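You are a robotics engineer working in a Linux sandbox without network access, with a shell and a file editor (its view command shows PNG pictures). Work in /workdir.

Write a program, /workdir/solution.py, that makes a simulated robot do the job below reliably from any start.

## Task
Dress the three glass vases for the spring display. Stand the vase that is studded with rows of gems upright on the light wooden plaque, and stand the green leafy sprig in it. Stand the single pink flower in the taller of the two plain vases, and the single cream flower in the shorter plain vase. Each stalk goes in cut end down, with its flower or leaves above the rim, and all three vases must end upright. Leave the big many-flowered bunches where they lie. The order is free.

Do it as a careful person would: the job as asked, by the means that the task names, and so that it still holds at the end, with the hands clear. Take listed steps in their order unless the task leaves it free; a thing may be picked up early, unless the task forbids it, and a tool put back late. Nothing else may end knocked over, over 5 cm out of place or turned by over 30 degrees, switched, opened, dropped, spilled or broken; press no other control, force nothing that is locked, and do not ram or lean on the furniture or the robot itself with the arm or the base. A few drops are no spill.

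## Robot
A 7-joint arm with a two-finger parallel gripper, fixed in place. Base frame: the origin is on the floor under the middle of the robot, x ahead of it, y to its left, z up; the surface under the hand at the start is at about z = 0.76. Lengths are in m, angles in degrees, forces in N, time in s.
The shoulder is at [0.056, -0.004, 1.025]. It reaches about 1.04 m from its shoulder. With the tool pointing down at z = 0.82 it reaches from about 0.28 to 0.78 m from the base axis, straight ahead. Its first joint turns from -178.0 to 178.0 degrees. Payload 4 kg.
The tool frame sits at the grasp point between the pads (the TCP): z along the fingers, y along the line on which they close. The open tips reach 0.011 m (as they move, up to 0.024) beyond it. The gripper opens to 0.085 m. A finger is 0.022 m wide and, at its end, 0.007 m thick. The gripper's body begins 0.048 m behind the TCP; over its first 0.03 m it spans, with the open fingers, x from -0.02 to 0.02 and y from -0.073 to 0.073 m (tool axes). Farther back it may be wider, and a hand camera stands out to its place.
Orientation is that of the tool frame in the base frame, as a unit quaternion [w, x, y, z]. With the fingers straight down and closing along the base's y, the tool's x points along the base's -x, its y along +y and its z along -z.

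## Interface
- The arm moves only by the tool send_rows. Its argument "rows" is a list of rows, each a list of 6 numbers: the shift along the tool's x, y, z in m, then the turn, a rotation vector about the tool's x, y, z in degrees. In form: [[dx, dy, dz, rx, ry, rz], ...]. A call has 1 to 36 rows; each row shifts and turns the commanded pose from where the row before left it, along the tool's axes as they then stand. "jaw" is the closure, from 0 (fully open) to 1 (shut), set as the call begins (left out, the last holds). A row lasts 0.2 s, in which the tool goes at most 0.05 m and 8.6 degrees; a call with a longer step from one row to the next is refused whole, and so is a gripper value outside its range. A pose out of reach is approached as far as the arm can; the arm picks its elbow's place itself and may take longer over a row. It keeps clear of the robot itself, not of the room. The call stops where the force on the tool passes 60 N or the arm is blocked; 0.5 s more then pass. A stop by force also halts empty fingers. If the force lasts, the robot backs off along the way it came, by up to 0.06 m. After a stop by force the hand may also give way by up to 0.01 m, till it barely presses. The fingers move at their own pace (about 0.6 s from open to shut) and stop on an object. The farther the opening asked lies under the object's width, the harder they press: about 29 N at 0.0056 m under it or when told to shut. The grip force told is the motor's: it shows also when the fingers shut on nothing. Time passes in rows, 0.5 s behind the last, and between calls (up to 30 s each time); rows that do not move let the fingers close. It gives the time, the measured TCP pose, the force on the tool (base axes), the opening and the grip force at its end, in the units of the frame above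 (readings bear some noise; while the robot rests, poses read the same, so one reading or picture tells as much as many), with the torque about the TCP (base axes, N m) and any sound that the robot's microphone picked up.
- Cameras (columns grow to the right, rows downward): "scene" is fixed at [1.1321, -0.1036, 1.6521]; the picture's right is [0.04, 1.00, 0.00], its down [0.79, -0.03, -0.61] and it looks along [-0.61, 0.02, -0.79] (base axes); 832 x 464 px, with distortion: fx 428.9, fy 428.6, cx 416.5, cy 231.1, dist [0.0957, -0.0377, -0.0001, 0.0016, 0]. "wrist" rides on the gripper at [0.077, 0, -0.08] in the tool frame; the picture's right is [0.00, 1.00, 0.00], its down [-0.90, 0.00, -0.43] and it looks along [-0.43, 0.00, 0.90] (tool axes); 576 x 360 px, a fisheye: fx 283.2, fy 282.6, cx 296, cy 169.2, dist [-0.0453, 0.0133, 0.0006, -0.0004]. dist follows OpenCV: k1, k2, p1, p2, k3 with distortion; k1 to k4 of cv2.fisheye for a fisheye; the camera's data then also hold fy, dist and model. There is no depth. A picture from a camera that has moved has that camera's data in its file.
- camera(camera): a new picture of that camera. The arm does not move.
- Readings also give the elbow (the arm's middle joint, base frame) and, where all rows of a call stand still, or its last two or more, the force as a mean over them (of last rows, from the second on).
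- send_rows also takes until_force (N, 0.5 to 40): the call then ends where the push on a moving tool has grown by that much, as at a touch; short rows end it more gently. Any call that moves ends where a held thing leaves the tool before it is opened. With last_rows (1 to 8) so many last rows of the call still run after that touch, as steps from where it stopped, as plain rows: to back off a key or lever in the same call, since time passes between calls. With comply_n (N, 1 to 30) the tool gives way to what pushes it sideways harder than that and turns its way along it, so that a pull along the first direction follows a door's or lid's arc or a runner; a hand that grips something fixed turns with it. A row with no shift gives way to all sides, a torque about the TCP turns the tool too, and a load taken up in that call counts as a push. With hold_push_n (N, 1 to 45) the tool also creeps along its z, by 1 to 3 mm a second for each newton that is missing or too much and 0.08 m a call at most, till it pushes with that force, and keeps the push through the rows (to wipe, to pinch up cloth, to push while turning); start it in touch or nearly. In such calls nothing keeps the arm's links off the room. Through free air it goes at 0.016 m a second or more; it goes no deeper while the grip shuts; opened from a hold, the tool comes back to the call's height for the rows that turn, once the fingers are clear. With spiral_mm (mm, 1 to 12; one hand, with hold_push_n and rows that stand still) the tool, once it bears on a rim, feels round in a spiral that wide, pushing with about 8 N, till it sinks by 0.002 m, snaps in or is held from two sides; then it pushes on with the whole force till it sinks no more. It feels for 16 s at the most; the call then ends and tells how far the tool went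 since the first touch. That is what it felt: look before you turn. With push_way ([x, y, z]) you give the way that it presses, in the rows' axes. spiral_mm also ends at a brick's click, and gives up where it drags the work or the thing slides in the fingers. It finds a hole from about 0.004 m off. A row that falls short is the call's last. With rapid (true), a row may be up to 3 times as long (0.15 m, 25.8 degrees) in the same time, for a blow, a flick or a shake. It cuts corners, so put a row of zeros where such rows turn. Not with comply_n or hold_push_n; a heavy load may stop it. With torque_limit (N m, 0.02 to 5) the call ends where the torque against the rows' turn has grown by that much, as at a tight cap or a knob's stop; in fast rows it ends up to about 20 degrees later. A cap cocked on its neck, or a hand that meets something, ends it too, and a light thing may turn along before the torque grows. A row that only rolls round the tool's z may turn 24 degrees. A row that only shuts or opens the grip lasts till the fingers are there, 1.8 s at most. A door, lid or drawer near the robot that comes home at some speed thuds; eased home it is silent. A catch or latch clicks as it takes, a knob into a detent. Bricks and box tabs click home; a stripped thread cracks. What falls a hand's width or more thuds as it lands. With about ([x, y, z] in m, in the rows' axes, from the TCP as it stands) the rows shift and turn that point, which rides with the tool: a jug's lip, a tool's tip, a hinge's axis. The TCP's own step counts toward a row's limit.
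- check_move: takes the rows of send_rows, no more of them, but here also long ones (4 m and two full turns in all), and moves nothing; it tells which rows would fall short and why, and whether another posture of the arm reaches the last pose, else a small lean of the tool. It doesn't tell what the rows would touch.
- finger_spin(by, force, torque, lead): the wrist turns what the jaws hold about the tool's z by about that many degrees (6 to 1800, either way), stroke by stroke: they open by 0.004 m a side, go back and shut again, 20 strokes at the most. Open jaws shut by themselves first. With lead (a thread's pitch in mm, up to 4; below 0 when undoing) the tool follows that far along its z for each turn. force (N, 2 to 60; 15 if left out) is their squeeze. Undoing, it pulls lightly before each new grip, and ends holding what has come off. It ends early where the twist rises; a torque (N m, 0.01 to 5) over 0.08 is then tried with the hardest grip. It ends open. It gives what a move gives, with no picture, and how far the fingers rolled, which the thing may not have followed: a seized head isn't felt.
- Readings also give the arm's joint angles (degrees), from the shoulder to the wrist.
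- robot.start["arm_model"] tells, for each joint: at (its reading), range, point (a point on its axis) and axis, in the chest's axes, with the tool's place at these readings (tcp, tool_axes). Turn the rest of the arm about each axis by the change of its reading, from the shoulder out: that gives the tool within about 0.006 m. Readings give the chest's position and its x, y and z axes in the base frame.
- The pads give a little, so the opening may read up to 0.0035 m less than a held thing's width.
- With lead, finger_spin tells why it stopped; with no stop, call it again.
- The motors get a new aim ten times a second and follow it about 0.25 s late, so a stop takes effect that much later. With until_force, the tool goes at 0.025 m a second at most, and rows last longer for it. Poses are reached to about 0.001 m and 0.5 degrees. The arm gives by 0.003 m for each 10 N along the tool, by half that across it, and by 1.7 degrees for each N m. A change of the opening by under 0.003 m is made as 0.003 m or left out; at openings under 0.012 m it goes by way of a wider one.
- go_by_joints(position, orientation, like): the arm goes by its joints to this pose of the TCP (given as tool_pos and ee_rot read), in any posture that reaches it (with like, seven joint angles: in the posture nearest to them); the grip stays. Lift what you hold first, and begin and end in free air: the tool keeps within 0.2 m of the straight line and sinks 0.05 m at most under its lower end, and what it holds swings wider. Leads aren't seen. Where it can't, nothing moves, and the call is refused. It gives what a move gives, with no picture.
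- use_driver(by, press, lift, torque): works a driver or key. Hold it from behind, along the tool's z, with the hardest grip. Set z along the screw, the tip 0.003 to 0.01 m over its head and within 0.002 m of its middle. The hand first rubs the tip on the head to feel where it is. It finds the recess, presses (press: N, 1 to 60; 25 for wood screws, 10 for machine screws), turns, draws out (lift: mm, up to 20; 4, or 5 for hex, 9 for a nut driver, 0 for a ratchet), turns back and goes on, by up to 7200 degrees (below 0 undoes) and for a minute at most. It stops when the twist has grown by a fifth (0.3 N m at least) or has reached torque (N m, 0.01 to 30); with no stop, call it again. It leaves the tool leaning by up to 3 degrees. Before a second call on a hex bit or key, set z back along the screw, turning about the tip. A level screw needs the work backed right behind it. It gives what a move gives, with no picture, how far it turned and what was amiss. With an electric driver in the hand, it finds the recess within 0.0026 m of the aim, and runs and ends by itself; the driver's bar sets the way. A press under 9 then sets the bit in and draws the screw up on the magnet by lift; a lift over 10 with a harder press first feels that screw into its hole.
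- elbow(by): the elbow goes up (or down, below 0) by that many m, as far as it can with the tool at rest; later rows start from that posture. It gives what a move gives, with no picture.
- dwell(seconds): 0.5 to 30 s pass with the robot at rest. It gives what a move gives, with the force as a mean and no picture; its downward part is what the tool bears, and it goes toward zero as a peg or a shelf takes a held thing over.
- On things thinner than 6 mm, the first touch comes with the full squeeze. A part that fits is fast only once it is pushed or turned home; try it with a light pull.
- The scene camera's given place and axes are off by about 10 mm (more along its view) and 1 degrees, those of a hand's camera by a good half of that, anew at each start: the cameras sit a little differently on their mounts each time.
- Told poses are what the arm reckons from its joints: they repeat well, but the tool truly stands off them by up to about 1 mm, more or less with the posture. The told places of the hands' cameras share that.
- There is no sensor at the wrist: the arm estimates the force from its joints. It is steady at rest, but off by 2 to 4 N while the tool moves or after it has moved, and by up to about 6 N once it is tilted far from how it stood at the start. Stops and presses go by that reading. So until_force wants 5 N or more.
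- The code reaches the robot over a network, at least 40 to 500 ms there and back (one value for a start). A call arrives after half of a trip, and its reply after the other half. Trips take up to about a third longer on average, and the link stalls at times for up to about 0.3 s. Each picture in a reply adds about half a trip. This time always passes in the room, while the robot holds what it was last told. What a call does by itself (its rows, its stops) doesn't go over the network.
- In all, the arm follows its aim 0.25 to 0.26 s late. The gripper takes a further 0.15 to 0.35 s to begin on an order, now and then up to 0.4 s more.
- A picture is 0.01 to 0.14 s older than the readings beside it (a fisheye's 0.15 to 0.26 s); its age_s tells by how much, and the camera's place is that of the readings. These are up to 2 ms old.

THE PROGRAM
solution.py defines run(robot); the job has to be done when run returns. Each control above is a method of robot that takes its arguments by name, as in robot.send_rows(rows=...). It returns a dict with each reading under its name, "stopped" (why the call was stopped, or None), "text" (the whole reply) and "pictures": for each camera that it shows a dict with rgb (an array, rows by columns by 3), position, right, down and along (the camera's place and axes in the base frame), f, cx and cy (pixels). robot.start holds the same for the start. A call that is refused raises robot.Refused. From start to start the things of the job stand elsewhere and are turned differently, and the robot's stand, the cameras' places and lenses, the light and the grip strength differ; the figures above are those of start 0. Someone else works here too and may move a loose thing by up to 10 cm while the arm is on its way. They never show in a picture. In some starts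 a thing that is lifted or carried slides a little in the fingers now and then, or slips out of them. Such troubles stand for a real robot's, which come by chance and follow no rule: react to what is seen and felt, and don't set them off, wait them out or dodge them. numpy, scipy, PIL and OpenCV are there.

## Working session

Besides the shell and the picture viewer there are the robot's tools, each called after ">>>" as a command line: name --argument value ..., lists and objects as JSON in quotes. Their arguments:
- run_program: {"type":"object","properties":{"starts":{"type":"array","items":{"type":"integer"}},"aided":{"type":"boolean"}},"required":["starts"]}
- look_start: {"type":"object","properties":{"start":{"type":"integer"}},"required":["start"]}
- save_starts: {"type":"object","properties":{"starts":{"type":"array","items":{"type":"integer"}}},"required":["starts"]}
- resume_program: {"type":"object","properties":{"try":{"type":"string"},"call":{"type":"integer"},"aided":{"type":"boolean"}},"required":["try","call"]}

Start 0 reads:
clock: 0.0
tool_pos: [0.4018, -0.3274, 0.9977]
ee_rot: [0.0, -0.002, 1.0, 0.0]
contact_force: [0.0, 0.0, 0.0]
wrist_torque: [0.0, 0.0, 0.0]
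gripper_width: 0.0852
gripper_force: 0.0
joint angles: [-41.9, 24.6, 3.0, 84.0, -1.3, 71.5, -134.8]
elbow: [0.1871, -0.1209, 1.4069]
chest position: [0.0, 0.0, 1.0248]
chest axes: [[1.0, -0.0002, 0.0], [0.0002, 1.0, 0.0], [0.0, 0.0, 1.0]]
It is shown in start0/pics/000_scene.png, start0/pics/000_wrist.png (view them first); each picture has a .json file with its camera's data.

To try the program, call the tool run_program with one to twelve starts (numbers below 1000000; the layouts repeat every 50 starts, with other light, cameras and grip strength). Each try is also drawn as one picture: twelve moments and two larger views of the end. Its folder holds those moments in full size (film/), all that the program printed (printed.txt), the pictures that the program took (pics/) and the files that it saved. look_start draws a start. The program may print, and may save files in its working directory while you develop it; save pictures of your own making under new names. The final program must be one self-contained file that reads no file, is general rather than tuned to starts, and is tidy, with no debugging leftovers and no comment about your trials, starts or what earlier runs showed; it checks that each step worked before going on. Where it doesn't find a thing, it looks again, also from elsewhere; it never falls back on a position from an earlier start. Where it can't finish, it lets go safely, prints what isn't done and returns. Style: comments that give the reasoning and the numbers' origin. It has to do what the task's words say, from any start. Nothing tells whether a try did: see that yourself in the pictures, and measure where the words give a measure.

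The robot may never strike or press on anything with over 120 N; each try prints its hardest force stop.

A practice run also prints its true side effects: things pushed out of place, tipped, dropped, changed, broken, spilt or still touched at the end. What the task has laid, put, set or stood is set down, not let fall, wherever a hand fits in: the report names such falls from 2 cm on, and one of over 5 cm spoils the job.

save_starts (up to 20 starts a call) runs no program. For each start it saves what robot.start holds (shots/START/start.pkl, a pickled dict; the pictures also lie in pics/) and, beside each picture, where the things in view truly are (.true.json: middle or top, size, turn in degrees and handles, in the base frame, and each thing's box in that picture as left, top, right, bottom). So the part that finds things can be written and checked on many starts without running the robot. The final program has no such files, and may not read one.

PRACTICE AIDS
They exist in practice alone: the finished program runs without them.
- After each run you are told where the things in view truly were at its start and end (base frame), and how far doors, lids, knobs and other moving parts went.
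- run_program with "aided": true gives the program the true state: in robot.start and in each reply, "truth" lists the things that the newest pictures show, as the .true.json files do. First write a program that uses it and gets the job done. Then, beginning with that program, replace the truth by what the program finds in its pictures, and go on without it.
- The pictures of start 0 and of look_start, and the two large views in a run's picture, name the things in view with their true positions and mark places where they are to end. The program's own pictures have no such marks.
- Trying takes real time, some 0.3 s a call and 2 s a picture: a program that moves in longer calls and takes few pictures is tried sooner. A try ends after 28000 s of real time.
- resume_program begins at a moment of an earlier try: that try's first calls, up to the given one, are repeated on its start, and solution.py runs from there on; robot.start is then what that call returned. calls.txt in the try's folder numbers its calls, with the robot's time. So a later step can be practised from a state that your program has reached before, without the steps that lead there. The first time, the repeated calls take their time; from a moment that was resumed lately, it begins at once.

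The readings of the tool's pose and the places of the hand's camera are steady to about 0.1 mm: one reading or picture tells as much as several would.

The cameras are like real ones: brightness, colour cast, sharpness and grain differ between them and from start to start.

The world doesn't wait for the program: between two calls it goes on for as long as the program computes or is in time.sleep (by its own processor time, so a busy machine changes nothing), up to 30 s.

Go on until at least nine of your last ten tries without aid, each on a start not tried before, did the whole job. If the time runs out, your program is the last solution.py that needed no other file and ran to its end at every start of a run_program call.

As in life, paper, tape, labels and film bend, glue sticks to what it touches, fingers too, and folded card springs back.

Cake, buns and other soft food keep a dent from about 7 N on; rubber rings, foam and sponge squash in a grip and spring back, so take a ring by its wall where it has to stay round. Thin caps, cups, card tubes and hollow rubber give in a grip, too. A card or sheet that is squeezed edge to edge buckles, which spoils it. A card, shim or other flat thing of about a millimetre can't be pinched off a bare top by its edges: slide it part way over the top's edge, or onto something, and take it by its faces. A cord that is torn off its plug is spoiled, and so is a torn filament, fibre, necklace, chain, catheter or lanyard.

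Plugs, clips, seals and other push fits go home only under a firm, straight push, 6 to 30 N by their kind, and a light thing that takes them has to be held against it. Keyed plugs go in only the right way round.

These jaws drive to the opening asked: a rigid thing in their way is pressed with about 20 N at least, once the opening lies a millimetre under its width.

```bash
cd /workdir; ls -laR . | head -50; cat start0/pics/*.json; nproc; free -g; python3 -c "import sys, numpy, scipy, cv2; print(sys.version, numpy.__version__, scipy.__version__, cv2.__version__)"; pip list 2>/dev/null
```

```text
.:
total 16
drwxr-xr-x  4 agent agent 4096 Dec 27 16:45 .
drwxr-xr-x 22 root  root  4096 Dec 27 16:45 ..
drwxr-xr-x  2 agent agent 4096 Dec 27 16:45 pics
drwxr-xr-x  3 agent agent 4096 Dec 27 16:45 start0

./pics:
total 8
drwxr-xr-x 2 agent agent 4096 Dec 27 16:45 .
drwxr-xr-x 4 agent agent 4096 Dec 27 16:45 ..

./start0:
total 12
drwxr-xr-x 3 agent agent 4096 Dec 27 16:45 .
drwxr-xr-x 4 agent agent 4096 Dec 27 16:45 ..
drwxr-xr-x 2 agent agent 4096 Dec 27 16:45 pics

./start0/pics:
total 908
drwxr-xr-x 2 agent agent   4096 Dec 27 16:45 .
drwxr-xr-x 3 agent agent   4096 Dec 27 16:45 ..
-rw-r--r-- 1 agent agent    276 Jan  1  1970 000_scene.json
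-rw-r--r-- 1 agent agent 568622 Jan  1  1970 000_scene.png
-rw-r--r-- 1 agent agent    268 Jan  1  1970 000_wrist.json
-rw-r--r-- 1 agent agent 343068 Jan  1  1970 000_wrist.png
{"position": [1.1321, -0.1036, 1.6521], "right": [0.0352, 0.9994, 0.0], "down": [0.7905, -0.0278, -0.6119], "along": [-0.6115, 0.0215, -0.791], "f": 428.9, "cx": 416.5, "cy": 231.1, "fy": 428.6, "dist": [0.0957, -0.0377, -0.0001, 0.0016, 0], "model": "radial", "age_s": 0.033}{"position": [0.3241, -0.3286, 1.0765], "right": [-0.0021, 1.0, 0.0001], "down": [0.9028, 0.0019, 0.43], "along": [0.43, 0.001, -0.9028], "f": 283.2, "cx": 296.0, "cy": 169.2, "fy": 282.6, "dist": [-0.0453, 0.0133, 0.0006, -0.0004], "model": "fisheye", "age_s": 0.192}2
               total        used        free      shared  buff/cache   available
Mem:               3           0           3           0           0           3
Swap:              0           0           0
3.13.15 (main, Aug  5 2026, 12:25:43) [GCC 15.3.0] 2.3.5 1.16.1 4.12.0
```

View /workdir/start0/pics/000_scene.png

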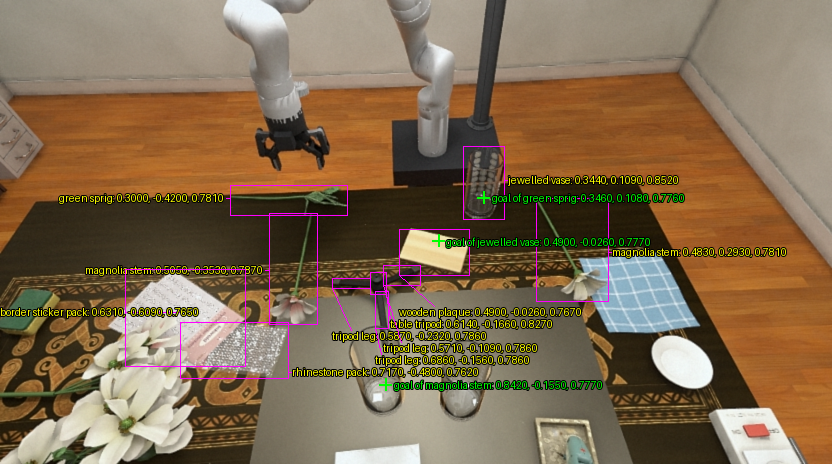

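View /workdir/start0/pics/000_wrist.png

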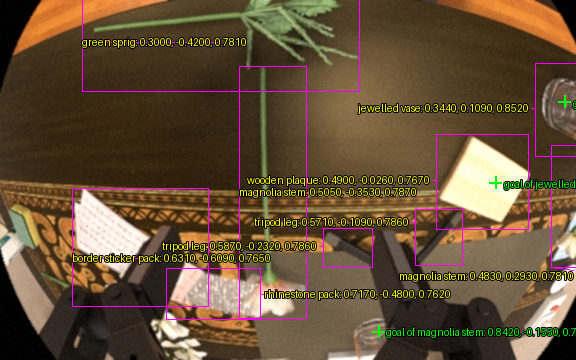

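>>> save_starts --starts '[0,1,2,3,4,5,6,7,8,9,10,11,12,13,14,15,16,17,18,19]'

```text
shots/0: start.pkl, pics/000_scene.true.json, pics/000_wrist.true.json
shots/1: start.pkl, pics/000_scene.true.json, pics/000_wrist.true.json
shots/2: start.pkl, pics/000_scene.true.json, pics/000_wrist.true.json
shots/3: start.pkl, pics/000_scene.true.json, pics/000_wrist.true.json
shots/4: start.pkl, pics/000_scene.true.json, pics/000_wrist.true.json
shots/5: start.pkl, pics/000_scene.true.json, pics/000_wrist.true.json
shots/6: start.pkl, pics/000_scene.true.json, pics/000_wrist.true.json
shots/7: start.pkl, pics/000_scene.true.json, pics/000_wrist.true.json
shots/8: start.pkl, pics/000_scene.true.json, pics/000_wrist.true.json
shots/9: start.pkl, pics/000_scene.true.json, pics/000_wrist.true.json
shots/10: start.pkl, pics/000_scene.true.json, pics/000_wrist.true.json
shots/11: start.pkl, pics/000_scene.true.json, pics/000_wrist.true.json
shots/12: start.pkl, pics/000_scene.true.json, pics/000_wrist.true.json
shots/13: start.pkl, pics/000_scene.true.json, pics/000_wrist.true.json
shots/14: start.pkl, pics/000_scene.true.json, pics/000_wrist.true.json
shots/15: start.pkl, pics/000_scene.true.json, pics/000_wrist.true.json
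shots/16: start.pkl, pics/000_scene.true.json, pics/000_wrist.true.json
shots/17: start.pkl, pics/000_scene.true.json, pics/000_wrist.true.json
shots/18: start.pkl, pics/000_scene.true.json, pics/000_wrist.true.json
shots/19: start.pkl, pics/000_scene.true.json, pics/000_wrist.true.json
```

```bash
cd /workdir; ls -R shots/0; cat shots/0/pics/000_scene.true.json; echo; cat shots/0/pics/000_wrist.true.json; python3 -c "
import pickle
d=pickle.load(open('shots/0/start.pkl','rb'))
for k,v in d.items():
    if k=='pictures':
        for c,p in v.items():
            print(c,{a:(b.shape if hasattr(b,'shape') and b.ndim>1 else b) for a,b in p.items()})
    else: print(k,v)
"
```

```text
shots/0:
pics
start.pkl

shots/0/pics:
000_scene.json
000_scene.png
000_scene.true.json
000_wrist.json
000_wrist.png
000_wrist.true.json
{"time_s": 0.0, "things": [{"name": "jewelled vase", "centre": [0.344, 0.109, 0.852], "size": [0.088, 0.088, 0.185], "yaw": 21.0, "tilt": 0, "foot_top_z": [0.76, 0.945], "box": [463, 146, 504, 219]}, {"name": "wooden plaque", "centre": [0.49, -0.026, 0.767], "size": [0.16, 0.1, 0.014], "yaw": 70.0, "tilt": 0, "foot_top_z": [0.76, 0.774], "box": [399, 229, 469, 275]}, {"name": "magnolia stem", "centre": [0.483, 0.293, 0.781], "size": [0.099, 0.095, 0.33], "yaw": 88.0, "tilt": 83, "foot_top_z": [0.692, 0.87], "box": [536, 198, 608, 301]}, {"name": "magnolia stem", "centre": [0.505, -0.353, 0.787], "size": [0.096, 0.096, 0.331], "yaw": -163.0, "tilt": 83, "foot_top_z": [0.717, 0.858], "box": [269, 213, 317, 324]}, {"name": "tall vase", "top": [0.842, -0.155, 0.777], "size": [0.058, 0.058], "yaw": 62.0}, {"name": "green sprig", "centre": [0.3, -0.42, 0.781], "size": [0.338, 0.099, 0.045], "yaw": -90.0, "tilt": 0, "foot_top_z": [0.759, 0.804], "box": [230, 185, 347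, 215]}, {"name": "gem vase", "top": [0.346, 0.108, 0.776], "size": [0.058, 0.058], "yaw": 21.0}, {"name": "tripod leg", "centre": [0.587, -0.232, 0.786], "moves": "turns", "axis": [0.92, -0.38, 0.0], "pivot": [0.61, -0.177, 0.81], "now": -0.0, "shut_open": [0.0, 62.0], "box": [332, 278, 370, 288]}, {"name": "table tripod", "centre": [0.614, -0.166, 0.827], "size": [0.034, 0.034, 0.058], "yaw": 8.0, "tilt": 0, "foot_top_z": [0.798, 0.856], "box": [370, 272, 386, 294]}, {"name": "tripod leg", "centre": [0.571, -0.109, 0.786], "moves": "turns", "axis": [-0.79, -0.61, 0.0], "pivot": [0.607, -0.156, 0.81], "now": -0.0, "shut_open": [0.0, 62.0], "box": [383, 265, 420, 285]}, {"name": "tripod leg", "centre": [0.686, -0.156, 0.786], "moves": "turns", "axis": [-0.13, 0.99, 0.0], "pivot": [0.626, -0.164, 0.81], "now": -0.0, "shut_open": [0.0, 62.0], "box": [375, 291, 388, 328]}, {"name": "rhinestone pack", "centre": [0.717, -0.48, 0.762], "size": [0.205, 0.113, 0.002], "yaw": -101.0, "tilt": 0, "foot_top_z": [0.76, 0.763], "box": [180, 322, 288, 378]}, {"name": "border sticker pack", "centre": [0.631, -0.609, 0.765], "size": [0.25, 0.125, 0.002], "yaw": -126.0, "tilt": 1, "foot_top_z": [0.762, 0.768], "box": [125, 269, 245, 366]}]}
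{"time_s": 0.0, "things": [{"name": "jewelled vase", "centre": [0.344, 0.109, 0.852], "size": [0.088, 0.088, 0.185], "yaw": 21.0, "tilt": 0, "foot_top_z": [0.76, 0.945], "box": [535, 63, 605, 156]}, {"name": "wooden plaque", "centre": [0.49, -0.026, 0.767], "size": [0.16, 0.1, 0.014], "yaw": 70.0, "tilt": 0, "foot_top_z": [0.76, 0.774], "box": [436, 134, 528, 229]}, {"name": "magnolia stem", "centre": [0.483, 0.293, 0.781], "size": [0.099, 0.095, 0.33], "yaw": 88.0, "tilt": 83, "foot_top_z": [0.692, 0.87], "box": [551, 145, 595, 267]}, {"name": "magnolia stem", "centre": [0.505, -0.353, 0.787], "size": [0.096, 0.096, 0.331], "yaw": -163.0, "tilt": 83, "foot_top_z": [0.717, 0.858], "box": [239, 66, 306, 318]}, {"name": "tall vase", "top": [0.842, -0.155, 0.777], "size": [0.058, 0.058], "yaw": 62.0}, {"name": "green sprig", "centre": [0.3, -0.42, 0.781], "size": [0.338, 0.099, 0.045], "yaw": -90.0, "tilt": 0, "foot_top_z": [0.759, 0.804], "box": [82, -10, 359, 91]}, {"name": "gem vase", "top": [0.346, 0.108, 0.776], "size": [0.058, 0.058], "yaw": 21.0}, {"name": "tripod leg", "centre": [0.587, -0.232, 0.786], "moves": "turns", "axis": [0.92, -0.38, 0.0], "pivot": [0.61, -0.177, 0.81], "now": -0.0, "shut_open": [0.0, 62.0], "box": [323, 228, 372, 267]}, {"name": "table tripod", "centre": [0.614, -0.166, 0.827], "size": [0.034, 0.034, 0.058], "yaw": 8.0, "tilt": 0, "foot_top_z": [0.798, 0.856]}, {"name": "tripod leg", "centre": [0.571, -0.109, 0.786], "moves": "turns", "axis": [-0.79, -0.61, 0.0], "pivot": [0.607, -0.156, 0.81], "now": -0.0, "shut_open": [0.0, 62.0], "box": [415, 209, 462, 265]}, {"name": "tripod leg", "centre": [0.686, -0.156, 0.786], "moves": "turns", "axis": [-0.13, 0.99, 0.0], "pivot": [0.626, -0.164, 0.81], "now": -0.0, "shut_open": [0.0, 62.0]}, {"name":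 "rhinestone pack", "centre": [0.717, -0.48, 0.762], "size": [0.205, 0.113, 0.002], "yaw": -101.0, "tilt": 0, "foot_top_z": [0.76, 0.763], "box": [166, 268, 260, 319]}, {"name": "border sticker pack", "centre": [0.631, -0.609, 0.765], "size": [0.25, 0.125, 0.002], "yaw": -126.0, "tilt": 1, "foot_top_z": [0.762, 0.768], "box": [72, 188, 208, 306]}]}stopped None
text clock: 0.0
tool_pos: [0.4018, -0.3274, 0.9977]
ee_rot: [0.0, -0.002, 1.0, 0.0]
contact_force: [0.0, 0.0, 0.0]
wrist_torque: [0.0, 0.0, 0.0]
gripper_width: 0.0852
gripper_force: 0.0
joint angles: [-41.9, 24.6, 3.0, 84.0, -1.3, 71.5, -134.8]
elbow: [0.1871, -0.1209, 1.4069]
chest position: [0.0, 0.0, 1.0248]
chest axes: [[1.0, -0.0002, 0.0], [0.0002, 1.0, 0.0], [0.0, 0.0, 1.0]]
clock 0.0
tool_pos [0.4018, -0.3274, 0.9977]
ee_rot [0.0, -0.002, 1.0, 0.0]
contact_force [0.0, 0.0, 0.0]
wrist_torque [0.0, 0.0, 0.0]
gripper_width 0.0852
gripper_force 0.0
joint angles [-41.9, 24.6, 3.0, 84.0, -1.3, 71.5, -134.8]
elbow [0.1871, -0.1209, 1.4069]
chest position [0.0, 0.0, 1.0248]
chest axes [[1.0, -0.0002, 0.0], [0.0002, 1.0, 0.0], [0.0, 0.0, 1.0]]
scene {'position': array([ 1.1321, -0.1036,  1.6521]), 'right': array([0.0352, 0.9994, 0.    ]), 'down': array([ 0.7905, -0.0278, -0.6119]), 'along': array([-0.6115,  0.0215, -0.791 ]), 'f': 428.9, 'cx': 416.5, 'cy': 231.1, 'fy': 428.6, 'dist': array([ 0.0957, -0.0377, -0.0001,  0.0016,  0.    ]), 'model': 'radial', 'age_s': 0.033, 'rgb': (464, 832, 3)}
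wrist {'position': array([ 0.3241, -0.3286,  1.0765]), 'right': array([-2.1e-03,  1.0e+00,  1.0e-04]), 'down': array([0.9028, 0.0019, 0.43  ]), 'along': array([ 0.43  ,  0.001 , -0.9028]), 'f': 283.2, 'cx': 296.0, 'cy': 169.2, 'fy': 282.6, 'dist': array([-0.0453,  0.0133,  0.0006, -0.0004]), 'model': 'fisheye', 'age_s': 0.192, 'rgb': (360, 576, 3)}
arm_model {'at': [-41.91, 24.55, 3.01, 84.02, -1.29, 71.47, -134.77], 'range': [[-175.0, 175.0], [-126.0, 126.0], [-175.0, 175.0], [2.0, 145.0], [-175.0, 175.0], [-117.0, 117.0], [-175.0, 175.0]], 'point': [[0.06, 0.0, -0.1284], [0.0564, -0.004, 0.0], [0.1172, -0.0671, 0.1914], [0.1867, -0.121, 0.3826], [0.3308, -0.2563, 0.3162], [0.4019, -0.3273, 0.2825], [0.4019, -0.3272, 0.115]], 'axis': [[0.0, 0.0, 1.0], [0.6679, 0.7442, 0.0], [-0.3092, 0.2775, -0.9096], [0.7025, 0.7113, -0.0218], [-0.6697, 0.6711, 0.3179], [0.7077, 0.7065, -0.0005], [0.0005, 0.0002, 1.0]], 'slides': [False, False, False, False, False, False, False], 'tcp': [0.4018, -0.3272, -0.027], 'tool_axes': [[-1.0, -0.0032, 0.0005], [-0.0032, 1.0, -0.0002], [-0.0005, -0.0002, -1.0]]}
```

```bash
cd /workdir; mkdir -p v; cat > mont.py <<'E'
import pickle,sys,cv2,numpy as np
def load(s): return pickle.load(open(f'shots/{s}/start.pkl','rb'))
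if __name__=='__main__':
    cam=sys.argv[1]; out=sys.argv[2]; ss=[int(a) for a in sys.argv[3:]]
    ims=[]
    for s in ss:
        d=load(s); p=d[cam] if cam in d else d['pictures'][cam]
        im=p['rgb'][:,:,::-1].copy(); cv2.putText(im,str(s),(10,30),0,1,(0,255,255),2); ims.append(im)
    while len(ims)%2: ims.append(np.zeros_like(ims[0]))
    cv2.imwrite(out,np.vstack([np.hstack(ims[i:i+2]) for i in range(0,len(ims),2)]))
E
python3 mont.py scene v/a.png 0 1 2 3 4 5; python3 mont.py scene v/b.png 6 7 8 9 10 11;python3 mont.py scene v/c.png 12 13 14 15 16 17; python3 -c "
import pickle
d=pickle.load(open('shots/0/start.pkl','rb')); print(d.keys())"
```

```text
dict_keys(['stopped', 'text', 'clock', 'tool_pos', 'ee_rot', 'contact_force', 'wrist_torque', 'gripper_width', 'gripper_force', 'joint angles', 'elbow', 'chest position', 'chest axes', 'pictures', 'arm_model'])
```

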